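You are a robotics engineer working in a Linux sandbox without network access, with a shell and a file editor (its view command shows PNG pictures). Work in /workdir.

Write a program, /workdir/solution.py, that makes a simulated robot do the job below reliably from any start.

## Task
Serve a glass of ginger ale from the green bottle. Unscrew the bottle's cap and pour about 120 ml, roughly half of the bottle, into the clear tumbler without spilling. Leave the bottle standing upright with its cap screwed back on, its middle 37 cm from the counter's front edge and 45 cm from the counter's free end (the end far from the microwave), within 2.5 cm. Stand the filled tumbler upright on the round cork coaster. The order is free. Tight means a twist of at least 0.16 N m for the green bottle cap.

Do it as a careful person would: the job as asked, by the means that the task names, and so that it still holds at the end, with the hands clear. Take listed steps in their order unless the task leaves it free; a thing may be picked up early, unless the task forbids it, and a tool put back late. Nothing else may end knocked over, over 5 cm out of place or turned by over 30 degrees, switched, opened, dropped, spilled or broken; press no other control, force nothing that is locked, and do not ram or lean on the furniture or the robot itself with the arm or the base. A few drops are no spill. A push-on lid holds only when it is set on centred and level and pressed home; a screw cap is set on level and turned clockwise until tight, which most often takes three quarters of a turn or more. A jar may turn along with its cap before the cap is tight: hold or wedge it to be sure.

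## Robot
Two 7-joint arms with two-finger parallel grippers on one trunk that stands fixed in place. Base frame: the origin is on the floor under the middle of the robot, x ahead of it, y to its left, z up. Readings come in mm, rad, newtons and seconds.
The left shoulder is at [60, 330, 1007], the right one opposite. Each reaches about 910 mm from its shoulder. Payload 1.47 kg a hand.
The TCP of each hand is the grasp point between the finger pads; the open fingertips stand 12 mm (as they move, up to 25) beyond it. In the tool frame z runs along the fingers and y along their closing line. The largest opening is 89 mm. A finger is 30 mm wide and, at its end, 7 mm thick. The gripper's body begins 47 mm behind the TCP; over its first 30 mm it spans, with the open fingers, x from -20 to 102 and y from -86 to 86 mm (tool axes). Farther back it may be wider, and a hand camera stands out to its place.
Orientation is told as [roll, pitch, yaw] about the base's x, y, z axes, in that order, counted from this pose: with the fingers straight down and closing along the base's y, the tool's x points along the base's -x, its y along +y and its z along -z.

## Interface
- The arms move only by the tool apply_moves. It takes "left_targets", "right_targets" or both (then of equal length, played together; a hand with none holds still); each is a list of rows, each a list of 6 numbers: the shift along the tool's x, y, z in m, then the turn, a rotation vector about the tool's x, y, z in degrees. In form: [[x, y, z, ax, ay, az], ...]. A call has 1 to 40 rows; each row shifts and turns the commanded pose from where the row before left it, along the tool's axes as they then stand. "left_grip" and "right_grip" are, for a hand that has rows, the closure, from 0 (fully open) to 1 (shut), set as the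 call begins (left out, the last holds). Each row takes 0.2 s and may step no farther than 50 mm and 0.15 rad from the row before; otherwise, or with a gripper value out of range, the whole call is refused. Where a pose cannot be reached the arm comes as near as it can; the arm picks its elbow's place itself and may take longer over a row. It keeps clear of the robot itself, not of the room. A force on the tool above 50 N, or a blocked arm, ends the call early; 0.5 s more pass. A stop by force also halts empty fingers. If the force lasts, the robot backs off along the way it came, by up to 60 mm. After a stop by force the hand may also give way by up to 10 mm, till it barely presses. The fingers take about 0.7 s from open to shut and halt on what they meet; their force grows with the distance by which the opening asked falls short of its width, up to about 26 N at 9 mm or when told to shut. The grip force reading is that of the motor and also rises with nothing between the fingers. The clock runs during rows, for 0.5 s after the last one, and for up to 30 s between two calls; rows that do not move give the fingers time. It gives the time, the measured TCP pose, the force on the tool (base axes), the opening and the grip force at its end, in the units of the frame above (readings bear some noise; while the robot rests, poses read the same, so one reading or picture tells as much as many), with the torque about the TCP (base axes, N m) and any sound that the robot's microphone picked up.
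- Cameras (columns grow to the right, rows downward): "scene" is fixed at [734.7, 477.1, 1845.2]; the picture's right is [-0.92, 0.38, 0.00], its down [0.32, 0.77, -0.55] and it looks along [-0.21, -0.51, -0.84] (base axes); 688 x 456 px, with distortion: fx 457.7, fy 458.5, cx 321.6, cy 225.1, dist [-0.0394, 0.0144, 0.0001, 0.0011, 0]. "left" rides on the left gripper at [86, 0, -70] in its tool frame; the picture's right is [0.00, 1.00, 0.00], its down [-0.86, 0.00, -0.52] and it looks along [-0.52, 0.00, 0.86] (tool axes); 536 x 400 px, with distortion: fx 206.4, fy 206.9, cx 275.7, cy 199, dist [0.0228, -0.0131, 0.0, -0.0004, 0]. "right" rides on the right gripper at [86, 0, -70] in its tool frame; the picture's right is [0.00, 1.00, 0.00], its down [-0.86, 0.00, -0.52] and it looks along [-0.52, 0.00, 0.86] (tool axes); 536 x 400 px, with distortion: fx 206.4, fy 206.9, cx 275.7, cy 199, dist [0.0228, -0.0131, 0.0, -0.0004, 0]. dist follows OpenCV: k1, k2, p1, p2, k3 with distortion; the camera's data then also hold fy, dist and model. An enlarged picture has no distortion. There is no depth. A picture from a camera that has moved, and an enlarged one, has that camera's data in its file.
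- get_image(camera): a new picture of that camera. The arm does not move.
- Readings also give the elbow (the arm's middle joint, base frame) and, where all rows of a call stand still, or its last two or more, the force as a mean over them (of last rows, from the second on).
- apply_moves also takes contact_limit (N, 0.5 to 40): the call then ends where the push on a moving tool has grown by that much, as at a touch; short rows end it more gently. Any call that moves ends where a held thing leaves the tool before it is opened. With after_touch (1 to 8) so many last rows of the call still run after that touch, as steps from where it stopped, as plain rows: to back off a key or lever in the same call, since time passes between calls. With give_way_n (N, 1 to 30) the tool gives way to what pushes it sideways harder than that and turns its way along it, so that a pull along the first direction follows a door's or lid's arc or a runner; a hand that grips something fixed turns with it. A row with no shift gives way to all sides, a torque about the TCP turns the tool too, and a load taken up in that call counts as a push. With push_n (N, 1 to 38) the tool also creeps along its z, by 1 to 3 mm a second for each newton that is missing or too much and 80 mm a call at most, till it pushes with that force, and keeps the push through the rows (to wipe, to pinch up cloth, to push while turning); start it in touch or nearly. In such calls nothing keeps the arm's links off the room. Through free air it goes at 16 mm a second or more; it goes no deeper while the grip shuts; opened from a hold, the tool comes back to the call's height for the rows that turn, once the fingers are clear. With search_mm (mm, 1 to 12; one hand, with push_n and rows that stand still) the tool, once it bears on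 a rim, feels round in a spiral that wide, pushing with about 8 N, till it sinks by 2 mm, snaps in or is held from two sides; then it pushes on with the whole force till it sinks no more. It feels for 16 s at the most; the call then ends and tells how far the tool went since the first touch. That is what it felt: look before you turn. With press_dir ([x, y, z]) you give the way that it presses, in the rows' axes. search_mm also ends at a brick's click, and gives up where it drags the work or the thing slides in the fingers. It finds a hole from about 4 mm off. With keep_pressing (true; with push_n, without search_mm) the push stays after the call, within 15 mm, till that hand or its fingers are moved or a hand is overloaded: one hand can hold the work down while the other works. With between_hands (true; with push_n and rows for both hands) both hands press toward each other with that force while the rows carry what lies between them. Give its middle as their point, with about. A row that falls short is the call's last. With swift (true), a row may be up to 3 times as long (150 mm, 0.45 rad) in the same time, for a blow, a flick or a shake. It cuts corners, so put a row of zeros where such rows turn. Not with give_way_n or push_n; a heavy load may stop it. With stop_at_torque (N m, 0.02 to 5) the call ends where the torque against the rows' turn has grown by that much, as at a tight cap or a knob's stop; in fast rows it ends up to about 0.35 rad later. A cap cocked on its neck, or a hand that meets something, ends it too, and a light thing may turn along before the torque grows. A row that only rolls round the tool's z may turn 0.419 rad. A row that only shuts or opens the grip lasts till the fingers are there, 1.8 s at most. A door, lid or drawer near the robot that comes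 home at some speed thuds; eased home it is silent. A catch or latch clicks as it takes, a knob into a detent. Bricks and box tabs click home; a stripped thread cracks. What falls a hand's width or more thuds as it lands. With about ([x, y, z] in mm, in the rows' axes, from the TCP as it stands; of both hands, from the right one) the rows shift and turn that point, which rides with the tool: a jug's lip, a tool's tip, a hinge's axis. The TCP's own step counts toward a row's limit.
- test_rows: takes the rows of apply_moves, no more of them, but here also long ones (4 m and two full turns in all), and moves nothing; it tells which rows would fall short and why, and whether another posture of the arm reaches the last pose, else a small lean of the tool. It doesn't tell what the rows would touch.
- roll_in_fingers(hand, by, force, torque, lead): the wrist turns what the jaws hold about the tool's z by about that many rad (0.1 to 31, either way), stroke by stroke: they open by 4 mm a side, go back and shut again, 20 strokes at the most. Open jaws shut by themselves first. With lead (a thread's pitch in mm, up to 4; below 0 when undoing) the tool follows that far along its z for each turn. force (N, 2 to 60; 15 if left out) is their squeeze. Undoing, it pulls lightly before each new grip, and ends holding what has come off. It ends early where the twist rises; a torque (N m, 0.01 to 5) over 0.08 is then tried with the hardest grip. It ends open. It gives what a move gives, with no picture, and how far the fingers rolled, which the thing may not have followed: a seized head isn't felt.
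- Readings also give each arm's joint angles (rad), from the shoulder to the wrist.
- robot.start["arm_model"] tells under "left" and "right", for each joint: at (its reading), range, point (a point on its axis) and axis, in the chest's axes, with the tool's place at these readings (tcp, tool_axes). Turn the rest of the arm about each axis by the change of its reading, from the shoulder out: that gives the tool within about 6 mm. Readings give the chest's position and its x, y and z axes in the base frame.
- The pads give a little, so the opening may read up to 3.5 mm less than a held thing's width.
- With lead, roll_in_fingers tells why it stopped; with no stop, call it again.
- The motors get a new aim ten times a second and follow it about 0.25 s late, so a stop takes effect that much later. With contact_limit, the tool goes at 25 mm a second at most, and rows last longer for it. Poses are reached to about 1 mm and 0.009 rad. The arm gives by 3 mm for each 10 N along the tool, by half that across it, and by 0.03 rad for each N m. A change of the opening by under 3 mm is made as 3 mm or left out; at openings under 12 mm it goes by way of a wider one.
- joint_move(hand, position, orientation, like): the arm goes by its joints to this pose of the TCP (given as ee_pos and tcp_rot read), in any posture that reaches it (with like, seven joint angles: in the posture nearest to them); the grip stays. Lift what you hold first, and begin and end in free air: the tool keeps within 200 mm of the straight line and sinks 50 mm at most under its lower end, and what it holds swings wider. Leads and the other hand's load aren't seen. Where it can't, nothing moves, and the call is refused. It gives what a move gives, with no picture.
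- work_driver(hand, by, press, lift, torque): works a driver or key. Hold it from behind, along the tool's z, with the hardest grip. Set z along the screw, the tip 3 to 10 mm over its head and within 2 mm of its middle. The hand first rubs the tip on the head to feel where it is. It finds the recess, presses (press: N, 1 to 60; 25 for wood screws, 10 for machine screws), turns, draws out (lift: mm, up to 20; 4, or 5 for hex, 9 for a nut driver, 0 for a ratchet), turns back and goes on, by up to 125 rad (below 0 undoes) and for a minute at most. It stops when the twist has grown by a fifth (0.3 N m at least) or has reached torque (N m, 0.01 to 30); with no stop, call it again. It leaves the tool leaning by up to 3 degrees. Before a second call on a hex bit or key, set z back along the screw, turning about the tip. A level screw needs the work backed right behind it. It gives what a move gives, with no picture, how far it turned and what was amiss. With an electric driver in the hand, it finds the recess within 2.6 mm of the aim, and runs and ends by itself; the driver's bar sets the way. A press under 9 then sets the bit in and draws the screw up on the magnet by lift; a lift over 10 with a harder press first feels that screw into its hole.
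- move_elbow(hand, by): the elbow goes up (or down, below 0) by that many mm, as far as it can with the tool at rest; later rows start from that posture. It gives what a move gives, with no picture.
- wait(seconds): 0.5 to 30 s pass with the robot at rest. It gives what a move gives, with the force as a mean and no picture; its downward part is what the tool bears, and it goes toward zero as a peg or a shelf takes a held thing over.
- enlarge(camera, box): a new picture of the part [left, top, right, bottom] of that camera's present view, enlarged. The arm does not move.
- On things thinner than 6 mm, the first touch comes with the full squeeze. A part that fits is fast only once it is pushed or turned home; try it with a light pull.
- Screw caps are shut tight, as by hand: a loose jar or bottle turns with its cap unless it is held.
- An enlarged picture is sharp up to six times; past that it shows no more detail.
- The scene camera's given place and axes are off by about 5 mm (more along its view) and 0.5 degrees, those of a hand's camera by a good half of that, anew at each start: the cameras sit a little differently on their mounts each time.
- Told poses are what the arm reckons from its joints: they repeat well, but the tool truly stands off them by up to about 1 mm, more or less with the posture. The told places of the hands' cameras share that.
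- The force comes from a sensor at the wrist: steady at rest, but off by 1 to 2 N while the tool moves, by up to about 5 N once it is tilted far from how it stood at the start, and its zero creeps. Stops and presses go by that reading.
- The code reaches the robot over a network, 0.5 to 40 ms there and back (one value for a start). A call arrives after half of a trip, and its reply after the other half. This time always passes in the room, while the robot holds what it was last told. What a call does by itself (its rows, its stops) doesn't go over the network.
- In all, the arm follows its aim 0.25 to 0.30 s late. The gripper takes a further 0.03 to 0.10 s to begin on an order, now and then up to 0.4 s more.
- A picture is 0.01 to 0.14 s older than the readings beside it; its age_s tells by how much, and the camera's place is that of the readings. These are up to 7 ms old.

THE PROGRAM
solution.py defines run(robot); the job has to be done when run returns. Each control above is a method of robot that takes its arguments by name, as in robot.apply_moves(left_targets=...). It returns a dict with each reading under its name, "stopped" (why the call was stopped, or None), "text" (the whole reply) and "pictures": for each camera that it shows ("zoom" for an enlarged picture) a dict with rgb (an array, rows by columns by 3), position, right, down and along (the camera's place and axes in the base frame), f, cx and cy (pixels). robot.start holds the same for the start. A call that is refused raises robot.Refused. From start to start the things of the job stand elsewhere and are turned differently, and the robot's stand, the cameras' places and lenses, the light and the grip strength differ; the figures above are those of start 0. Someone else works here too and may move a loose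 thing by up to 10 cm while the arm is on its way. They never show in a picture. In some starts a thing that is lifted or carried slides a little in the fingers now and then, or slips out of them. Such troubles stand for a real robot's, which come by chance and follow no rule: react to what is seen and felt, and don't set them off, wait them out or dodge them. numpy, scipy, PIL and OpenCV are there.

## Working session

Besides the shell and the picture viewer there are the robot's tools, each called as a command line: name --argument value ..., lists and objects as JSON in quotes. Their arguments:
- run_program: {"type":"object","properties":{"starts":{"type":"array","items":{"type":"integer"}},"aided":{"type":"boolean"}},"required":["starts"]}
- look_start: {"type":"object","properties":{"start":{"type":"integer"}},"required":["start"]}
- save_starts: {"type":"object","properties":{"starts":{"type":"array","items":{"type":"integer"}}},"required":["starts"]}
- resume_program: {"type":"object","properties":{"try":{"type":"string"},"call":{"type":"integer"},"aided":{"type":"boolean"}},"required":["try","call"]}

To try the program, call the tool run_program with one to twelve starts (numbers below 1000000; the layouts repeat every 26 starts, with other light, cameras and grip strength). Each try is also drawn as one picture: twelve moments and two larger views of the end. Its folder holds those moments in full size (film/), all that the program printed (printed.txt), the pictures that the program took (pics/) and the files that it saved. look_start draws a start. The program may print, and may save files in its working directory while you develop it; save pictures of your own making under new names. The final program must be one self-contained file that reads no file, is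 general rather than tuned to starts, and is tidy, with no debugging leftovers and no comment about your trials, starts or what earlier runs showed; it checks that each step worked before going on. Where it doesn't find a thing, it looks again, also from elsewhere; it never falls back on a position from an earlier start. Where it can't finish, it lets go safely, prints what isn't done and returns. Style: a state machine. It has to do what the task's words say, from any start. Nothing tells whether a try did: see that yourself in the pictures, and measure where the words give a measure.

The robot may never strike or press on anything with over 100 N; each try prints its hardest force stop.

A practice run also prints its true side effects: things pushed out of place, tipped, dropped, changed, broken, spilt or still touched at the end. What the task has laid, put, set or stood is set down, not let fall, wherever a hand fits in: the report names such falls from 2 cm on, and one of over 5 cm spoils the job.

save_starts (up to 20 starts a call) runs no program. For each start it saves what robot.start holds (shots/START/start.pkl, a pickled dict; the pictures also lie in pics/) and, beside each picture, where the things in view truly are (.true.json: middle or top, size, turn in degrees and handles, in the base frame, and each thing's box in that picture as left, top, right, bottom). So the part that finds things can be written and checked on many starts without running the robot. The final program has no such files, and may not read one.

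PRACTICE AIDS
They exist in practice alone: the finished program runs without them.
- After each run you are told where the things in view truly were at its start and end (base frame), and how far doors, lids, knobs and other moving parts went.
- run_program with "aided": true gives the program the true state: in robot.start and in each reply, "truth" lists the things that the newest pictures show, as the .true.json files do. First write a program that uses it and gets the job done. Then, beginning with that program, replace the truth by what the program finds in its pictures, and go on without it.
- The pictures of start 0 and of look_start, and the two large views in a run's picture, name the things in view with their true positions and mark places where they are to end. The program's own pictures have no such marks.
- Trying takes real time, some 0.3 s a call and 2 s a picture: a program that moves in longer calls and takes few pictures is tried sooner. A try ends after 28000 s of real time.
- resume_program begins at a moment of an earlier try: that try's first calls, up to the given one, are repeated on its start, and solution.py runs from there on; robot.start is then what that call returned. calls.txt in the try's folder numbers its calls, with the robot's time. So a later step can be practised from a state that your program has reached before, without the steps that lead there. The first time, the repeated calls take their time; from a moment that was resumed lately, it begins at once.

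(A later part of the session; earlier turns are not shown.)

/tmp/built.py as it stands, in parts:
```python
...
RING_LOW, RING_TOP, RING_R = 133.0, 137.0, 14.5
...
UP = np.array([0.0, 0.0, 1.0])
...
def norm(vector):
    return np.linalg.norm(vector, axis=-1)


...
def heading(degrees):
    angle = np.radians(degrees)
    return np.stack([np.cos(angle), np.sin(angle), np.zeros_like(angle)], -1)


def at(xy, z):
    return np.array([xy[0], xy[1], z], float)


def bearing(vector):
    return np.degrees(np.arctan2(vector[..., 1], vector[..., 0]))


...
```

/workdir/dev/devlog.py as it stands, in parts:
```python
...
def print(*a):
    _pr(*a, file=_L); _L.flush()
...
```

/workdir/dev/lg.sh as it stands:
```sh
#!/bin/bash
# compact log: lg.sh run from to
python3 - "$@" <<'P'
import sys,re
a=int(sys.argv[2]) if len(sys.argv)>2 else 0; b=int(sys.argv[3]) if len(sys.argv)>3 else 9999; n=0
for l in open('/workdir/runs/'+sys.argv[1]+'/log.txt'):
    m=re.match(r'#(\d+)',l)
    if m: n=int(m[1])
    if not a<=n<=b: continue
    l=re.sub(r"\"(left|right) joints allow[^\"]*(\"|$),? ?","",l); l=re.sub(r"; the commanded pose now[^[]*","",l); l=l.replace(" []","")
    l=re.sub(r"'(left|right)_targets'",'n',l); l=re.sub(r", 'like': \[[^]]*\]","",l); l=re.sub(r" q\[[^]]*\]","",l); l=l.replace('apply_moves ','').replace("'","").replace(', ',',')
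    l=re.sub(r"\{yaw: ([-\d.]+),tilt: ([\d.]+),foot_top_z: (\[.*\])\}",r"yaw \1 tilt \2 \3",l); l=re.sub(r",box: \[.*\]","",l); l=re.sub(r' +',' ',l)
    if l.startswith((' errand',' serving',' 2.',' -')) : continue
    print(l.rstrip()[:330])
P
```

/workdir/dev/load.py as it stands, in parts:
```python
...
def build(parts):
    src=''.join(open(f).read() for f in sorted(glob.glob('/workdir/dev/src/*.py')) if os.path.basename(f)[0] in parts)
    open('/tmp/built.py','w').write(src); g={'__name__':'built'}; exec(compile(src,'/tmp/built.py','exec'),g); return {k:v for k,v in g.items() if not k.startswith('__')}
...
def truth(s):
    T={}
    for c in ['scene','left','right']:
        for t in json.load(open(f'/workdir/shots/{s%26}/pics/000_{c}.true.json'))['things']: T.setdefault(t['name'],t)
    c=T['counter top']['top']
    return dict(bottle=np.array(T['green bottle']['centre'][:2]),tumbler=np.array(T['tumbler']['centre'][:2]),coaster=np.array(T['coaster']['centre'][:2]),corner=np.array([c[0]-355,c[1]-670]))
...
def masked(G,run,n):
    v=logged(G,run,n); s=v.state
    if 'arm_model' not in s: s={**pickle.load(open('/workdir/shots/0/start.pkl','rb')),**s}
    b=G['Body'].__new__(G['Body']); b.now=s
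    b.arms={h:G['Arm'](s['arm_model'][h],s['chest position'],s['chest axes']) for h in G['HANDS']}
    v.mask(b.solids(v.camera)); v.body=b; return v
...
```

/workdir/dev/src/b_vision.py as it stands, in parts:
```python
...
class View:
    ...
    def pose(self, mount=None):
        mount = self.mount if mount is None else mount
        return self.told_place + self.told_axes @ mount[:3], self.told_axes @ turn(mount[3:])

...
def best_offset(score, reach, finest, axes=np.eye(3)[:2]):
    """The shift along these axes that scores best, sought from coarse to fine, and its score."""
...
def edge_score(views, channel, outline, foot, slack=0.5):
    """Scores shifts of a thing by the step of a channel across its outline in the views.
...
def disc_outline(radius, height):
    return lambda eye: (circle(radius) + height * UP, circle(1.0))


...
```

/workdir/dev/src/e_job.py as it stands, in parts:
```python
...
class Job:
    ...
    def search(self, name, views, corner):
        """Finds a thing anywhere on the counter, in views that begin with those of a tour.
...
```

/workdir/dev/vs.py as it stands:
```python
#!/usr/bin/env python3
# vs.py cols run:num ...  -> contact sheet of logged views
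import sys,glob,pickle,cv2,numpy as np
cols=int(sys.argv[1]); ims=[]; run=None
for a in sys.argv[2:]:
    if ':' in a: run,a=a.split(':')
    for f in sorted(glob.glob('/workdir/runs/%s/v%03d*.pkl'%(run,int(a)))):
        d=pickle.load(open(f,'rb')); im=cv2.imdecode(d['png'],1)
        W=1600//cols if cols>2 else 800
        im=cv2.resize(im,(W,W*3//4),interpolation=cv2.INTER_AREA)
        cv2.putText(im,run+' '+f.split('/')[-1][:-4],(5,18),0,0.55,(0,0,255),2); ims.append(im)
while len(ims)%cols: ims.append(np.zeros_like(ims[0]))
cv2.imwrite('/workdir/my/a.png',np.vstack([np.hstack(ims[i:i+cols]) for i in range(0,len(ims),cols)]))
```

View /workdir/runs/014_start0/film.png

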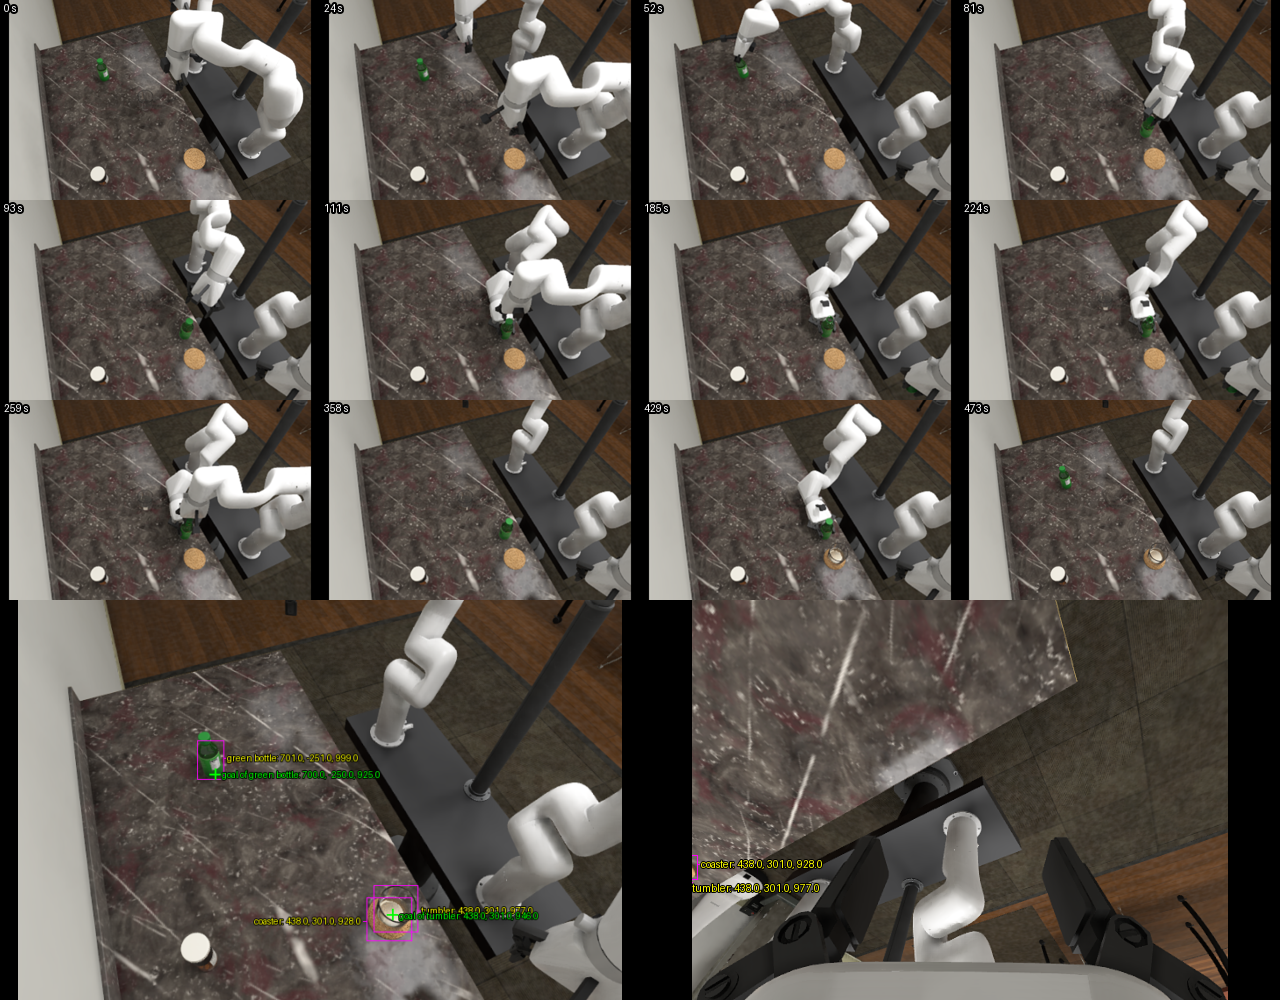

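```bash
cd /workdir/dev; ./lg.sh 014_start4 104 150 | cut -c1-230; ./vs.py 3 014_start4:143 144 108 109 110 111 014_start5:126 127 128
```

```text
#104 t=233.5 (16s) {n: 13,contact_limit: 1.8} | r p[650.3,220.3,1020.0] w52.8 F[-0.2,-0.3,-2.3] T[0.0,-0.03,0.0]
 truth green bottle [ 651. 222. 1032.] yaw 5.0 tilt 0 [957.0,1107.0]
#105 t=234.5 (4s) wait {seconds: 0.5} | l p[350.0,520.1,1215.1] w30.0 F[0.22,0.63,0.49] T[-0.1,0.04,0.0] | r p[650.2,220.1,1019.8] w52.8 F[-0.49,-0.42,-2.26] T[-0.01,-0.02,0.01]
#106 t=234.5 (2s) enlarge {camera: right}
 find tumbler 1 [([754.1,181.2,932.7],1.31),([754.1,181.2,932.7],1.3),([775.5,212.6,932.7],0.42),([740.4,205.9,932.7],0.14)]
#107 t=234.5 (2s) get_image {camera: right}
 neck_shift (array([ 0.08,-1.03,-2.34]),np.float64(0.6043610304928898))
#108 t=236.7 (6s) {n: 6,contact_limit: 1.8} | r p[665.3,210.3,1034.8] w52.4 F[-0.9,-0.2,-2.0] T[-0.04,-0.01,-0.13]
 truth green bottle [ 674. 210. 1043.] yaw 10.0 tilt 45 [966.0,1121.0]
#109 t=236.7 (2s) enlarge {camera: right}
 find tumbler 1 [([756.7,178.2,932.7],2.06),([756.9,178.2,932.7],2.06),([737.3,198.4,932.7],0.49),([754.8,202.8,932.7],0.4)]
#110 t=236.7 (2s) get_image {camera: right}
 neck_shift (array([-2.09,-1.65,-2.21]),np.float64(0.5478616347236017))
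#111 t=238.2 (4s) {n: 2} | r p[661.4,213.2,1032.3] w52.4 F[-0.6,-0.3,-2.0] T[-0.05,0.0,-0.07]
 truth green bottle [ 672. 212. 1039.] yaw 16.0 tilt 55 [968.0,1110.0]
#112 t=239.3 (10s) {n: 3} | r p[658.1,215.0,1042.9] w52.4 F[-0.1,-0.5,-2.4] T[0.04,-0.02,-0.01]
 truth green bottle [ 670. 213. 1045.] yaw 41.0 tilt 77 [995.0,1096.0]
#113 t=240.3 (12s) wait {seconds: 0.5} | l p[350.0,520.0,1215.1] w30.0 F[0.29,0.29,0.49] T[-0.06,0.05,-0.01] | r p[658.2,215.3,1042.8] w52.4 F[-0.47,-0.35,-2.26] T[0.02,-0.02,-0.04]
 weigh tilt 76.8 N 2.26 poured 10.3 V0 222.0 full_at inf
#114 t=241.4 (11s) wait {seconds: 0.5} | l p[350.0,520.0,1215.1] w30.0 F[0.28,0.3,0.49] T[-0.03,0.03,0.0] | r p[658.2,215.4,1042.8] w52.4 F[-0.47,-0.39,-2.18] T[0.02,-0.01,-0.04]
 weigh tilt 76.8 N 2.18 poured 20.1 V0 224.1 full_at inf
#115 t=242.4 (11s) wait {seconds: 0.5} | l p[350.0,520.0,1215.1] w30.0 F[0.3,0.27,0.47] T[-0.03,0.03,0.0] | r p[658.2,215.4,1042.8] w52.4 F[-0.43,-0.4,-2.14] T[0.0,-0.01,-0.04]
 weigh tilt 76.8 N 2.14 poured 25.6 V0 223.8 full_at inf
#116 t=243.1 (8s) {n: 1} | r p[657.7,213.8,1046.5] w52.4 F[-0.4,-0.3,-2.0] T[0.0,0.01,-0.05]
 truth green bottle [ 670. 212. 1048.] yaw 50.0 tilt 81 [1003.0,1094.0]
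#117 t=244.1 (12s) wait {seconds: 0.5} | l p[349.9,520.1,1215.1] w30.0 F[0.26,0.3,0.42] T[-0.04,0.02,-0.01] | r p[657.8,213.7,1046.4] w52.4 F[-0.41,-0.27,-1.91] T[-0.01,0.01,-0.07]
 weigh tilt 81.4 N 1.91 poured 42.5 V0 223.8 full_at inf
#118 t=245.1 (12s) wait {seconds: 0.5} | l p[349.9,520.1,1215.1] w30.0 F[0.26,0.28,0.42] T[-0.07,0.02,-0.01] | r p[657.7,213.7,1046.4] w52.4 F[-0.44,-0.26,-1.81] T[0.03,0.0,-0.06]
 weigh tilt 81.4 N 1.81 poured 53.7 V0 223.8 full_at inf
#119 t=246.2 (11s) wait {seconds: 0.5} | l p[349.9,520.1,1215.1] w30.0 F[0.25,0.28,0.41] T[-0.07,0.04,-0.01] | r p[657.7,213.7,1046.4] w52.4 F[-0.4,-0.23,-1.77] T[0.01,0.0,-0.06]
 weigh tilt 81.4 N 1.77 poured 61.6 V0 223.2 full_at inf
#120 t=246.9 (11s) {n: 1} | r p[659.5,214.6,1051.1] w52.4 F[-0.4,-0.2,-1.7] T[0.02,-0.01,-0.07]
 truth green bottle [ 671. 213. 1052.] yaw 60.0 tilt 85 [1011.0,1093.0]
#121 t=247.9 (12s) wait {seconds: 0.5} | l p[350.0,520.0,1215.1] w30.0 F[0.27,0.27,0.45] T[-0.04,0.06,0.0] | r p[659.6,214.6,1051.0] w52.4 F[-0.41,-0.26,-1.57] T[0.02,-0.01,-0.05]
 weigh tilt 85.4 N 1.57 poured 79.7 V0 223.2 full_at inf
#122 t=248.9 (9s) wait {seconds: 0.5} | l p[350.0,520.0,1215.1] w30.0 F[0.25,0.27,0.44] T[-0.05,0.03,0.0] | r p[659.6,214.6,1051.0] w52.4 F[-0.42,-0.24,-1.44] T[0.0,0.0,-0.05]
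 weigh tilt 85.4 N 1.44 poured 91.2 V0 223.2 full_at inf
#123 t=250.0 (11s) wait {seconds: 0.5} | l p[349.9,520.0,1215.1] w30.0 F[0.29,0.3,0.45] T[-0.06,0.04,-0.01] | r p[659.5,214.6,1051.0] w52.4 F[-0.42,-0.25,-1.41] T[0.01,-0.01,-0.01]
 weigh tilt 85.4 N 1.41 poured 99.5 V0 223.1 full_at inf
#124 t=250.7 (10s) {n: 1} | r p[658.9,214.8,1053.6] w52.4 F[-0.4,-0.4,-1.3] T[0.0,-0.01,-0.04]
 truth green bottle [ 671. 213. 1054.] yaw 65.0 tilt 87 [1016.0,1092.0]
#125 t=251.7 (10s) wait {seconds: 0.5} | l p[350.0,520.0,1215.1] w30.0 F[0.27,0.32,0.44] T[-0.06,0.03,-0.01] | r p[658.9,214.8,1053.7] w52.4 F[-0.33,-0.39,-1.22] T[0.02,-0.01,-0.02]
 weigh tilt 87.5 N 1.22 poured 112.7 V0 223.1 full_at 252.2
#126 t=253.7 (14s) {n: 7} | r p[665.6,211.4,1034.3] w52.4 F[-0.4,-0.2,-1.4] T[0.01,-0.03,-0.03]
 truth green bottle [ 674. 211. 1043.] yaw 10.0 tilt 45 [966.0,1120.0]
#127 t=254.7 (3s) {n: 6,contact_limit: 1.0} | r p[662.7,212.4,1033.3] w52.4 F[-1.0,0.4,-1.5] T[0.03,-0.03,-0.15] STOP stopped in row 3 (right hand): the force on the tool changed by as much as was asked["stopped in row 3 (right ha
 truth green bottle [ 671. 212. 1042.] yaw 8.0 tilt 40 [963.0,1122.0]
 !! #127 pour TROUBLE the bottle has sunk or met something while it was tilted
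pour: the bottle has sunk or met something while it was tilted
===== put_back
#128 t=256.6 (9s) {n: 6} | r p[647.8,217.3,1056.8] w51.1 F[-0.5,-0.2,-1.0] T[-0.03,0.0,-0.05]
 truth green bottle [ 648. 218. 1068.] yaw -2.0 tilt 1 [994.0,1143.0]
#129 t=257.6 (3s) wait {seconds: 0.5} | l p[349.9,520.1,1215.1] w30.0 F[0.06,0.41,0.13] T[-0.09,0.01,0.0] | r p[647.8,217.4,1056.9] w51.1 F[-0.38,-0.32,-1.05] T[-0.02,0.01,-0.01]
#130 t=259.5 (6s) {n: 14,contact_limit: 1.0} | r p[621.8,216.9,1049.0] w51.1 F[-0.3,-0.5,-1.2] T[0.0,-0.01,-0.02] STOP stopped in row 4 (right hand): the force on the tool changed by as much as was asked["stopped in row 4 (right h
 truth green bottle [ 622. 218. 1061.] yaw 1.0 tilt 1 [986.0,1135.0]
#131 t=260.6 (4s) wait {seconds: 0.5} | l p[349.9,520.0,1215.1] w30.0 F[-0.09,0.47,-0.05] T[-0.12,-0.05,-0.01] | r p[622.8,216.3,1048.2] w51.1 F[-0.38,-0.4,-1.29] T[0.03,-0.02,-0.04]
 truth green bottle [ 623. 217. 1060.] yaw 1.0 tilt 1 [985.0,1135.0]
#132 t=261.6 (4s) {n: 11,contact_limit: 1.0} | r p[619.9,216.2,1047.2] w51.1 F[-0.3,-0.2,-1.3] T[0.01,0.0,-0.03] STOP stopped in row 2 (right hand): the force on the tool changed by as much as was asked["stopped in row 2 (right ha
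 truth green bottle [ 620. 217. 1059.] yaw 2.0 tilt 1 [984.0,1134.0]
#133 t=262.6 (3s) wait {seconds: 0.5} | l p[349.9,520.1,1215.1] w30.0 F[-0.06,0.38,0.27] T[-0.07,-0.01,-0.01] | r p[620.2,215.9,1046.9] w51.1 F[-0.37,-0.26,-1.18] T[-0.02,0.0,-0.03]
#134 t=265.2 (10s) {n: 11,contact_limit: 1.0} | r p[579.9,214.4,1033.5] w51.1 F[-0.5,0.0,-1.2] T[0.0,0.01,-0.06] STOP stopped in row 6 (right hand): the force on the tool changed by as much as was asked["stopped in row 6 (right ha
 truth green bottle [ 580. 215. 1045.] yaw 8.0 tilt 1 [970.0,1120.0]
#135 t=266.2 (3s) wait {seconds: 0.5} | l p[349.9,520.0,1215.1] w30.0 F[0.05,0.71,0.27] T[-0.12,0.0,-0.01] | r p[580.0,214.4,1033.2] w51.1 F[-0.44,0.06,-1.14] T[-0.01,-0.01,-0.07]
#136 t=268.1 (6s) {n: 7,contact_limit: 1.0} | r p[557.2,212.7,1025.2] w51.1 F[-0.5,-0.3,-1.5] T[0.05,0.0,-0.06] STOP stopped in row 4 (right hand): the force on the tool changed by as much as was asked["stopped in row 4 (right han
 truth green bottle [ 557. 214. 1037.] yaw 11.0 tilt 1 [962.0,1112.0]
#137 t=269.1 (2s) wait {seconds: 0.5} | l p[349.9,520.1,1215.1] w30.0 F[0.13,0.59,0.49] T[-0.1,0.04,-0.01] | r p[557.5,212.4,1025.0] w51.1 F[-0.41,-0.24,-1.23] T[-0.02,-0.01,-0.03]
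#138 t=271.0 (7s) {n: 4,contact_limit: 1.0} | r p[522.6,211.0,1014.0] w51.1 F[-0.3,-0.3,-1.3] T[0.01,0.0,-0.02]
 truth green bottle [ 523. 212. 1025.] yaw 15.0 tilt 1 [950.0,1100.0]
#139 t=272.1 (3s) wait {seconds: 0.5} | l p[350.0,520.0,1215.1] w30.0 F[0.17,0.48,0.48] T[-0.08,-0.02,-0.01] | r p[523.0,211.0,1013.7] w51.1 F[-0.13,-0.16,-1.14] T[0.01,0.0,0.0]
#140 t=274.6 (7s) {n: 10,contact_limit: 3.5} | r p[523.4,211.3,988.2] w51.1 F[-0.3,0.0,0.0] T[-0.03,-0.01,-0.04] STOP stopped in row 10 (right hand): the force on the tool changed by as much as was asked["stopped in row 10 (right 
 truth green bottle [ 523. 212. 1000.] yaw 15.0 tilt 1 [925.0,1075.0]
#141 t=275.6 (4s) wait {seconds: 0.5} | l p[349.9,520.0,1215.1] w30.0 F[0.16,0.37,0.38] T[-0.04,0.01,0.0] | r p[523.4,211.3,988.2] w51.1 F[-0.24,-0.08,0.23] T[-0.04,-0.01,-0.03]
#142 t=276.5 (4s) {n: 1,right_grip: 0.19} | r p[523.4,211.3,988.3] w72.0 F[-0.26,-0.14,0.18] T[0.0,0.0,-0.03]
 truth green bottle [523. 213. 999.] yaw 15.0 tilt 0 [925.0,1074.0]
#143 t=276.5 (2s) enlarge {camera: right}
 find bottle 1 [([523.3,207.9,926.7],0.84),([524.3,212.2,926.7],0.8)]
#144 t=276.5 (2s) enlarge {camera: right}
 find bottle 1 [([524.5,211.9,926.7],0.79),([530.1,241.2,926.7],0.53),([510.1,355.0,926.7],0.25),([507.2,371.6,926.7],0.24)]
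 !! #144 put_back TROUBLE the bottle does not show where it stood
put_back: the bottle does not show where it stood
===== recover
#145 t=277.9 (6s) {n: 1,right_grip: 0.0} | r p[523.4,211.3,988.3] w88.8 F[-0.26,-0.2,0.16] T[-0.02,0.0,-0.06]
#146 t=279.1 (5s) {n: 3} | r p[521.6,131.5,994.7] w88.8 F[-0.3,0.0,-0.2] T[0.03,0.0,-0.02]
#147 t=280.4 (4s) {n: 4} | r p[521.5,131.6,1151.6] w88.8 F[-0.3,-0.3,-0.2] T[0.03,-0.01,-0.04]
#148 t=280.4 (2s) enlarge {camera: right}
 find bottle 1 [([524.5,211.6,926.7],1.59)]
#149 t=280.4 (2s) enlarge {camera: scene}
 find coaster 1 [([757.7,187.4,926.7],1.92)]
#150 t=280.4 (2s) enlarge {camera: scene}
 find tumbler 1 [([757.8,184.4,932.7],2.59),([757.8,184.4,932.7],2.59),([765.8,199.0,932.7],0.41),([731.1,168.7,932.7],0.25)]
===== decide
===== hold
```

```bash
cd /workdir/dev; ./lg.sh 014_start5 98 150 | cut -c1-230
```

```text
#98 t=243.7 (6s) {n: 6,contact_limit: 1.8} | r p[431.8,167.0,1030.5] w51.1 F[0.7,0.4,-2.1] T[-0.07,0.01,0.07]
 truth green bottle [ 443. 169. 1042.] yaw 165.0 tilt 45 [965.0,1118.0]
#99 t=243.7 (2s) enlarge {camera: right}
 find tumbler 1 [([527.7,177.6,930.7],1.33),([527.7,177.6,930.7],1.33),([536.2,155.2,930.7],0.57),([508.3,198.1,930.7],0.21)]
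#100 t=243.7 (2s) get_image {camera: right}
 neck_shift (array([ 1.8 ,-1.82, 1.18]),np.float64(0.6222933419773149))
#101 t=245.2 (7s) {n: 2} | r p[426.5,165.7,1028.2] w51.1 F[0.6,0.3,-2.1] T[-0.09,0.03,0.06]
 truth green bottle [ 439. 167. 1037.] yaw 160.0 tilt 55 [968.0,1107.0]
#102 t=246.4 (10s) {n: 3} | r p[421.5,164.8,1040.1] w51.1 F[0.5,0.2,-2.3] T[-0.03,0.03,0.04]
 truth green bottle [ 437. 167. 1043.] yaw 134.0 tilt 77 [995.0,1092.0]
#103 t=247.4 (11s) wait {seconds: 0.5} | l p[349.8,520.0,1214.8] w30.0 F[-0.07,-0.33,-0.85] T[0.03,-0.01,-0.01] | r p[421.8,164.8,1040.1] w51.1 F[0.63,0.31,-2.22] T[-0.02,0.02,0.08]
 weigh tilt 76.9 N 2.22 poured 10.1 V0 220.2 full_at inf
#104 t=248.5 (10s) wait {seconds: 0.5} | l p[349.8,520.0,1214.8] w30.0 F[-0.1,-0.3,-0.85] T[0.03,0.01,-0.01] | r p[421.9,164.8,1040.2] w51.1 F[0.67,0.24,-2.18] T[-0.01,0.03,0.07]
 weigh tilt 76.9 N 2.18 poured 17.7 V0 216.6 full_at inf
#105 t=249.5 (12s) wait {seconds: 0.5} | l p[349.8,520.0,1214.8] w30.0 F[-0.11,-0.29,-0.87] T[0.04,-0.03,-0.01] | r p[421.8,164.8,1040.2] w51.1 F[0.66,0.23,-2.12] T[-0.02,0.02,0.06]
 weigh tilt 76.9 N 2.12 poured 24.1 V0 220.1 full_at inf
#106 t=250.3 (10s) {n: 1} | r p[421.9,165.0,1043.7] w51.1 F[0.6,0.3,-1.7] T[-0.07,0.01,0.04]
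 truth green bottle [ 437. 167. 1046.] yaw 125.0 tilt 81 [1002.0,1090.0]
#107 t=251.3 (11s) wait {seconds: 0.5} | l p[349.8,520.0,1214.8] w30.0 F[-0.1,-0.32,-0.84] T[0.05,-0.02,0.0] | r p[422.0,164.9,1043.5] w51.1 F[0.56,0.28,-1.82] T[-0.03,0.03,0.04]
 weigh tilt 81.2 N 1.82 poured 40.0 V0 220.1 full_at inf
#108 t=252.4 (12s) wait {seconds: 0.5} | l p[349.8,520.0,1214.8] w30.0 F[-0.09,-0.31,-0.84] T[0.04,0.01,-0.01] | r p[422.0,164.9,1043.6] w51.1 F[0.56,0.3,-1.76] T[-0.04,0.02,0.03]
 weigh tilt 81.2 N 1.76 poured 50.6 V0 219.4 full_at inf
#109 t=253.4 (10s) wait {seconds: 0.5} | l p[349.8,520.0,1214.8] w30.0 F[-0.07,-0.31,-0.82] T[0.05,0.0,-0.01] | r p[422.0,164.9,1043.6] w51.1 F[0.5,0.29,-1.71] T[-0.02,0.03,0.05]
 weigh tilt 81.2 N 1.71 poured 56.7 V0 218.7 full_at inf
#110 t=254.2 (10s) {n: 1} | r p[423.2,165.1,1049.1] w51.1 F[0.7,-0.3,-1.6] T[-0.04,0.03,0.04]
 truth green bottle [ 439. 167. 1051.] yaw 112.0 tilt 85 [1011.0,1090.0]
#111 t=255.2 (10s) wait {seconds: 0.5} | l p[349.8,520.0,1214.8] w30.0 F[-0.15,-0.26,-0.81] T[0.03,-0.06,-0.01] | r p[423.2,165.1,1048.8] w51.1 F[0.6,-0.07,-1.45] T[-0.07,0.02,0.03]
 weigh tilt 85.1 N 1.45 poured 74.2 V0 218.7 full_at inf
#112 t=256.3 (13s) wait {seconds: 0.5} | l p[349.8,520.0,1214.8] w30.0 F[-0.15,-0.28,-0.81] T[0.04,-0.04,-0.01] | r p[423.2,165.1,1048.9] w51.1 F[0.57,-0.06,-1.34] T[-0.03,0.03,0.02]
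 weigh tilt 85.1 N 1.34 poured 86.0 V0 218.6 full_at inf
#113 t=257.3 (10s) wait {seconds: 0.5} | l p[349.8,520.0,1214.8] w30.0 F[-0.14,-0.27,-0.81] T[0.05,-0.04,0.0] | r p[423.2,165.1,1048.9] w51.1 F[0.52,-0.07,-1.27] T[-0.04,0.02,0.01]
 weigh tilt 85.1 N 1.27 poured 93.3 V0 218.6 full_at inf
#114 t=258.1 (7s) {n: 1} | r p[424.2,165.3,1051.9] w51.1 F[0.6,0.3,-1.5] T[-0.02,0.03,0.05]
 truth green bottle [ 440. 167. 1052.] yaw 102.0 tilt 88 [1017.0,1088.0]
#115 t=259.1 (8s) wait {seconds: 0.5} | l p[349.8,520.0,1214.8] w30.0 F[-0.17,-0.29,-0.79] T[0.06,-0.06,-0.01] | r p[424.3,165.3,1051.9] w51.1 F[0.56,0.23,-1.3] T[-0.03,0.02,0.03]
 weigh tilt 88.2 N 1.30 poured 109.0 V0 218.6 full_at 259.9
#116 t=261.5 (22s) {n: 9} | r p[431.2,166.4,1030.1] w51.1 F[0.6,0.2,-1.3] T[-0.03,0.01,0.05]
 truth green bottle [ 442. 168. 1041.] yaw 165.0 tilt 45 [965.0,1117.0]
#117 t=262.7 (6s) {n: 6,contact_limit: 1.0} | r p[426.0,165.6,1029.3] w51.1 F[0.0,0.5,-1.4] T[-0.01,0.01,-0.03] STOP stopped in row 3 (right hand): the force on the tool changed by as much as was asked["stopped in row 3 (right han
 truth green bottle [ 435. 167. 1042.] yaw 167.0 tilt 35 [962.0,1122.0]
 !! #117 pour TROUBLE the bottle has sunk or met something while it was tilted
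pour: the bottle has sunk or met something while it was tilted
===== put_back
#118 t=264.3 (5s) {n: 5} | r p[415.6,163.9,1052.0] w51.1 F[0.3,0.1,-0.8] T[-0.08,0.01,0.01]
 truth green bottle [ 415. 164. 1068.] yaw 171.0 tilt 0 [993.0,1142.0]
#119 t=265.4 (3s) wait {seconds: 0.5} | l p[349.8,520.1,1214.8] w30.0 F[-0.07,-0.29,-0.78] T[0.03,-0.01,0.0] | r p[415.6,164.0,1051.9] w51.1 F[0.38,0.1,-0.99] T[-0.05,0.02,0.02]
#120 t=267.6 (8s) {n: 9,contact_limit: 1.0} | r p[420.9,137.6,1037.0] w51.1 F[0.7,0.5,-0.8] T[-0.06,0.03,0.07] STOP stopped in row 5 (right hand): the force on the tool changed by as much as was asked["stopped in row 5 (right hand
 truth green bottle [ 421. 138. 1053.] yaw 167.0 tilt 0 [978.0,1127.0]
#121 t=268.6 (5s) wait {seconds: 0.5} | l p[349.8,520.1,1214.8] w30.0 F[-0.17,-0.31,-0.78] T[0.03,0.0,-0.01] | r p[420.5,137.0,1037.0] w51.1 F[0.61,0.25,-1.12] T[-0.03,0.03,0.08]
 truth green bottle [ 420. 137. 1053.] yaw 167.0 tilt 0 [978.0,1127.0]
#122 t=271.4 (7s) {n: 6,contact_limit: 1.0} | r p[431.2,89.6,1011.8] w51.1 F[0.4,0.1,-0.9] T[-0.08,0.02,0.02]
 truth green bottle [ 431. 90. 1027.] yaw 162.0 tilt 0 [953.0,1102.0]
#123 t=272.4 (3s) wait {seconds: 0.5} | l p[349.8,520.0,1214.8] w30.0 F[-0.2,-0.18,-0.87] T[0.06,-0.05,0.0] | r p[431.2,89.6,1011.6] w51.1 F[0.48,0.28,-0.94] T[-0.06,0.02,0.03]
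#124 t=275.0 (7s) {n: 10,contact_limit: 3.5} | r p[430.8,90.2,983.8] w51.1 F[0.7,0.5,0.1] T[-0.08,0.02,0.07] STOP stopped in row 10 (right hand): the force on the tool changed by as much as was asked["stopped in row 10 (right hand
 truth green bottle [ 431. 90. 1000.] yaw 163.0 tilt 0 [925.0,1074.0]
#125 t=276.1 (2s) wait {seconds: 0.5} | l p[349.8,520.0,1214.8] w30.0 F[-0.26,-0.23,-0.88] T[-0.04,-0.08,0.0] | r p[430.8,90.2,983.8] w51.1 F[0.46,0.35,0.2] T[-0.04,0.02,0.07]
#126 t=277.1 (3s) {n: 1,right_grip: 0.19} | r p[430.8,90.2,983.9] w71.6 F[0.63,0.3,0.16] T[-0.06,0.02,0.05]
 truth green bottle [431. 91. 999.] yaw 163.0 tilt 0 [925.0,1074.0]
#127 t=277.1 (2s) enlarge {camera: right}
 find bottle 1 [([432.7,90.6,924.7],1.4),([433.1,88.5,924.7],1.31)]
#128 t=278.1 (4s) {n: 1,contact_limit: 4.0} | r p[433.0,90.2,985.8] w71.6 F[0.6,0.3,0.1] T[-0.04,0.03,0.04]
#129 t=279.2 (3s) wait {seconds: 0.5} | l p[349.8,520.0,1214.8] w30.0 F[-0.23,-0.24,-0.84] T[0.02,-0.07,0.0] | r p[432.9,90.2,985.8] w71.6 F[0.51,0.3,0.06] T[-0.03,0.01,0.02]
#130 t=280.9 (5s) {n: 1,right_grip: 1.0} | r p[432.8,90.3,986.0] w51.6 F[0.47,0.34,0.2] T[-0.03,0.01,0.06]
 truth green bottle [ 433. 91. 1000.] yaw 162.0 tilt 0 [925.0,1074.0]
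===== recap
#131 t=285.7 (15s) {n: 21} | l p[433.6,90.9,1135.3] w30.0 F[0.0,-0.3,-0.8] T[0.05,0.0,-0.01]
 truth green bottle cap [ 434. 91. 1118.] yaw -16.0 tilt 1 [1110.0,1126.0]
#132 t=285.7 (2s) enlarge {camera: left}
neck [0.32 2.18 0. ] 0.4407105265806119
#133 t=288.1 (6s) {n: 8} | l p[433.3,90.8,1134.4] w30.0 F[0.1,-0.1,-0.9] T[0.0,0.0,0.0]
 truth green bottle cap [ 433. 91. 1117.] yaw 164.0 tilt 1 [1110.0,1125.0]
#134 t=288.1 (2s) enlarge {camera: left}
neck [-4.34 -7.29 0. ] 0.4364851069015762
#135 t=289.0 (3s) {n: 1} | l p[430.7,88.3,1125.2] w30.0 F[0.1,-0.1,-0.9] T[0.0,0.03,0.0]
 truth green bottle cap [ 431. 89. 1108.] yaw 164.0 tilt 2 [1100.0,1116.0]
#136 t=290.4 (5s) {n: 4,contact_limit: 5.0} | l p[430.6,87.9,1105.1] w30.0 F[-0.2,-0.3,-1.0] T[0.04,-0.02,-0.01]
 truth green bottle cap [ 431. 88. 1088.] yaw 164.0 tilt 1 [1080.0,1096.0]
#137 t=298.8 (27s) {n: 2,push_n: 8.0,search_mm: 4.0} | l p[432.8,92.7,1093.1] w30.0 F[-0.54,-0.6,6.08] T[0.06,-0.01,-0.03] STOP stopped in row 2 (left hand): it sank and bears again,or is held from two sides; the commanded pose is
 truth green bottle [ 432. 92. 1000.] yaw 162.0 tilt 0 [925.0,1074.0]
 truth green bottle cap [ 433. 93. 1076.] yaw 164.0 tilt 1 [1068.0,1084.0]
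#138 t=301.4 (8s) {n: 10,push_n: 5.0} | l p[432.8,92.0,1091.9] w30.0 F[-1.1,0.3,4.5] T[0.12,0.04,0.03]
 truth green bottle cap [ 433. 92. 1075.] yaw 14.0 tilt 0 [1067.0,1082.0]
#139 t=353.2 (137s) roll_in_fingers {hand: left,by: 20.0,force: 40.0,lead: 3.0,torque: 0.32} | l p[432.9,91.9,1088.3] w45.2 F[-0.13,-0.18,-0.98] T[0.03,-0.03,0.0] STOP the twist at the wrist rose to the torque asked for [fingers r
 truth green bottle cap [ 432. 92. 1070.] yaw 163.0 tilt 0 [1062.0,1078.0]
#140 t=354.0 (2s) {n: 1,left_grip: 0.48} | l p[432.9,91.9,1088.3] w45.2 F[-0.1,-0.13,-0.98] T[0.01,-0.02,-0.01]
#141 t=355.0 (3s) {n: 2} | l p[432.4,92.3,1149.6] w45.2 F[0.1,-0.2,-0.8] T[0.02,0.02,-0.02]
#142 t=356.2 (3s) {n: 1,left_grip: 0.0} | l p[432.3,92.3,1149.6] w88.8 F[0.09,-0.26,-0.94] T[0.03,-0.01,-0.02]
#143 t=358.9 (7s) joint_move {hand: left} | l p[351.0,519.1,1214.8] w88.8 F[0.0,-0.2,-1.1] T[0.03,0.01,0.0]
#144 t=360.1 (3s) {n: 1,right_grip: 0.0} | r p[432.5,91.0,985.9] w88.8 F[0.32,0.75,0.24] T[-0.08,0.02,0.01]
#145 t=361.3 (4s) {n: 3} | r p[429.0,11.3,992.3] w88.8 F[0.4,0.9,0.4] T[-0.09,0.02,0.02]
#146 t=361.3 (2s) enlarge {camera: right}
 find bottle 1 [([433.9,92.6,924.7],1.8)]
#147 t=362.8 (5s) {n: 4} | r p[430.7,10.7,1150.0] w88.8 F[0.3,0.9,0.7] T[-0.14,0.01,-0.01]
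===== decide
===== transfer
#148 t=365.2 (6s) joint_move {hand: left} | l p[350.1,520.0,1214.7] w88.8 F[0.1,-0.3,-1.0] T[0.05,0.01,-0.01]
#149 t=366.1 (2s) joint_move {hand: right} | r p[424.9,12.7,1148.9] w88.8 F[0.6,0.4,0.2] T[-0.07,0.03,0.04]
#150 t=366.1 (1s) enlarge {camera: right}
 find bottle 1 [([433.6,93.3,924.7],1.68)]
```

```bash
cd /workdir/dev; grep -B1 -h '^neck' /workdir/runs/014_start0/log.txt | cut -c1-60;  grep -B1 -h '^neck' /workdir/runs/014_start4/log.txt | cut -c1-60; ./vs.py 3 014_start4:143 144 109 014_start5:132 134 127
```

```text
#49 t=108.5 (2s) enlarge {'camera': 'left', 'box': [185, 161
neck [-0.62 -4.7   0.  ] 0.37686365656554704
--
#51 t=110.8 (2s) enlarge {'camera': 'left', 'box': [191, 159
neck [-0.77 -1.04  0.  ] 0.5517630216976008
--
#98 t=237.2 (2s) enlarge {'camera': 'left', 'box': [189, 159
neck [-1.   -0.14  0.  ] 0.3328518681228161
--
#100 t=239.5 (1s) enlarge {'camera': 'left', 'box': [187, 16
neck [-3.39 -6.95  0.  ] 0.403707150525103
#89 t=152.8 (1s) enlarge {'camera': 'left', 'box': [189, 158
neck [1.19 0.54 0.  ] 0.3713401673982541
--
#91 t=155.2 (1s) enlarge {'camera': 'left', 'box': [191, 156
neck [0.32 2.46 0.  ] 0.5824196549753348
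--
#160 t=297.5 (1s) enlarge {'camera': 'left', 'box': [193, 15
neck [0.46 3.43 0.  ] 0.49314144719392056
--
#162 t=299.8 (2s) enlarge {'camera': 'left', 'box': [188, 15
neck [0.62 1.48 0.  ] 0.45622599186996626
```

View /workdir/my/a.png

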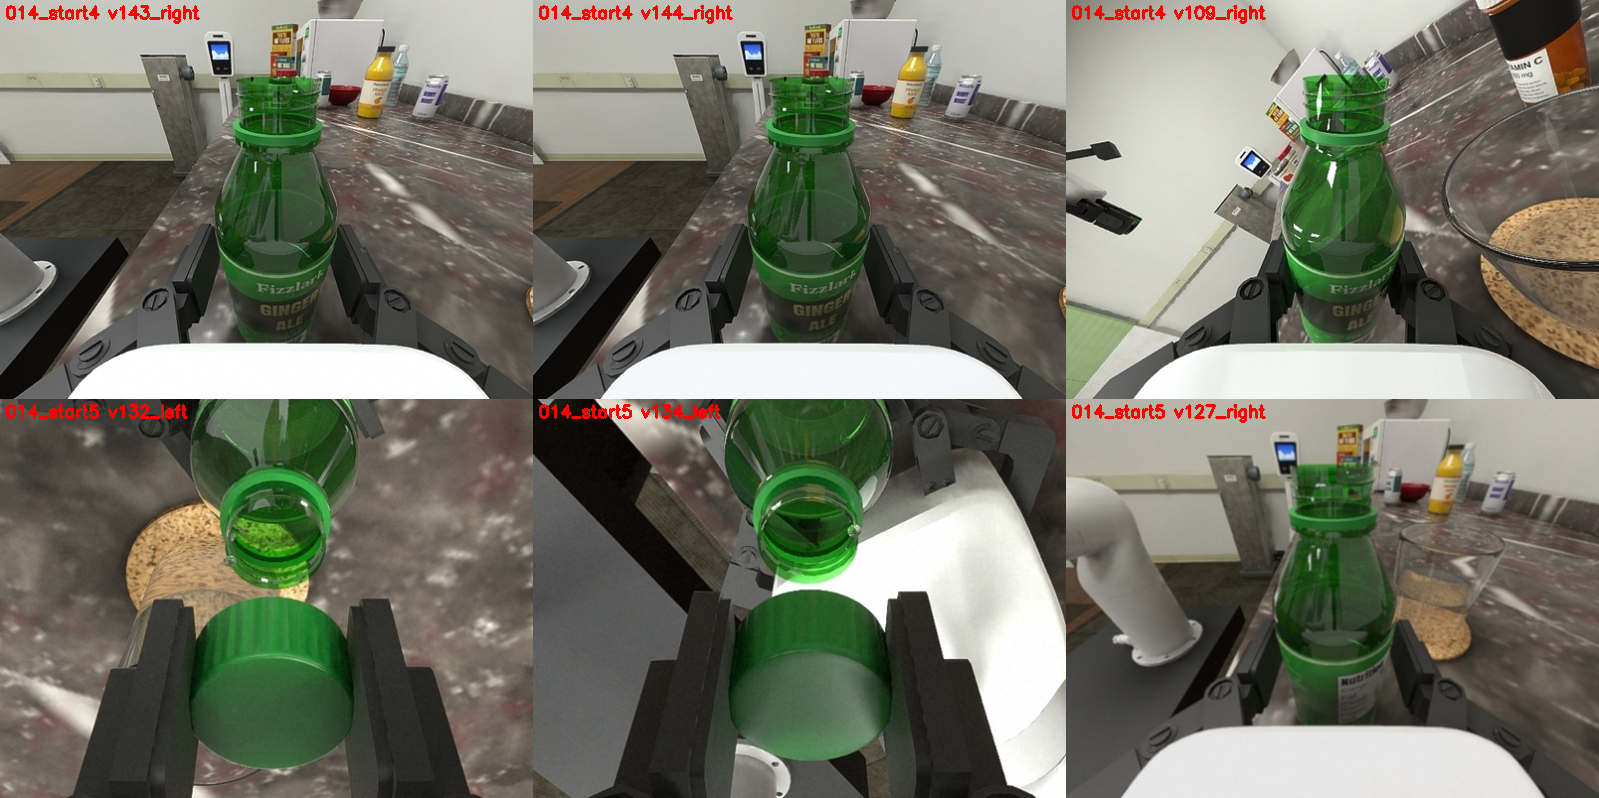

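```bash
cd /workdir/dev; cat > t_neck.py <<'E'
from load import *
import re
G=build('abcd'); globals().update(G)
def ring_a(eye): return disc_outline(RING_R, RING_TOP-1)(eye)
def mk(span,inner,r_in=12.3):
    def f(eye):
        ang=np.linspace(-span,span,41); out=heading(bearing(eye)+ang)
        h=RING_LOW+(RING_TOP-RING_LOW)*(np.abs(ang)>85)
        P,N=[RING_R*out+h[:,None]*UP],[out]
        if inner:
            o=heading(bearing(eye)+np.linspace(-70,70,inner)); P.append(r_in*o+RING_TOP*UP); N.append(-o)
        return np.vstack(P),np.vstack(N)
    return f
opts={'old':ring_a,'s100':mk(100,0),'s120':mk(120,0),'s100i':mk(100,25),'s120i':mk(120,25)}
for f in sorted(glob.glob('/workdir/runs/0[01]*/log.txt')):
    run=f.split('/')[-2]
    if run[:3] not in ('008','009','014','015','016'): continue
    L=open(f).read().split('\n'); st=None; vs=[]
    for l in L:
        if l.startswith('====='): st=l[6:]; vs=[]
        m=re.match(r"#(\d+) .*enlarge \{'camera': 'left'",l)
        if st=='recap' and m: vs.append(int(m[1]))
        if st=='recap' and 'roll_in_fingers' in l and len(vs)>=2:
            p=np.array(eval(re.search(r'l p(\[[^]]*\])',l)[1]))
            V=[masked(G,run,n) for n in vs[:2]]
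            foot=at(V[0].body.pose('left')[0],V[0].body.pose('left')[0][2]-210)
            s=run+' '
            for k,o in opts.items():
                R=[best_offset(edge_score([v],'glow',o,foot),10,0.1) for v in V]
                m=foot+(R[0][0]+R[1][0])/2
                s+='| %s e%.1f d%.1f s%.2f '%(k,norm((m-p)[:2]),norm(R[0][0]-R[1][0]),min(R[0][1],R[1][1]))
            print(s, (m-p)[:2],(V[0].truth['green bottle']-p)[:2]); vs=[]
E
python3 t_neck.py
```

```text
009_start0 | old e5.4 d8.0 s0.36 | s100 e0.7 d2.8 s0.50 | s120 e0.7 d3.0 s0.47 | s100i e0.7 d2.7 s0.37 | s120i e1.4 d4.1 s0.37  [-0.25 -1.36] [-0.2 -1.3]
009_start13 | old e3.8 d13.6 s0.40 | s100 e0.3 d4.2 s0.56 | s120 e0.3 d4.3 s0.51 | s100i e0.3 d4.0 s0.45 | s120i e0.2 d4.1 s0.42  [-0.   -0.24] [0.8 0.1]
009_start2 | old e1.8 d1.5 s0.36 | s100 e1.0 d1.7 s0.65 | s120 e1.0 d1.7 s0.59 | s100i e1.1 d1.6 s0.48 | s120i e1.0 d1.5 s0.45  [-1.03  0.18] [-0.3  0. ]
009_start5 | old e3.6 d9.9 s0.38 | s100 e0.4 d2.1 s0.46 | s120 e0.4 d2.1 s0.44 | s100i e0.8 d2.9 s0.35 | s120i e0.8 d2.9 s0.35  [-0.27 -0.79] [-0.1 -0.3]
014_start0 | old e2.9 d9.3 s0.37 | s100 e1.2 d2.1 s0.49 | s120 e1.2 d2.0 s0.47 | s100i e0.9 d3.0 s0.36 | s120i e0.9 d3.2 s0.36  [-0.82  0.38] [-1.1  0.6]
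014_start4 | old e0.9 d0.7 s0.46 | s100 e0.9 d1.1 s0.57 | s120 e0.9 d1.1 s0.54 | s100i e0.9 d1.1 s0.42 | s120i e0.9 d1.0 s0.40  [ 0.31 -0.83] [ 0.3 -1.4]
014_start5 | old e4.5 d9.6 s0.39 | s100 e0.8 d1.9 s0.48 | s120 e0.9 d2.0 s0.45 | s100i e1.5 d3.0 s0.36 | s120i e1.6 d3.1 s0.36  [-0.43 -1.53] [ 0.1 -0.9]
```

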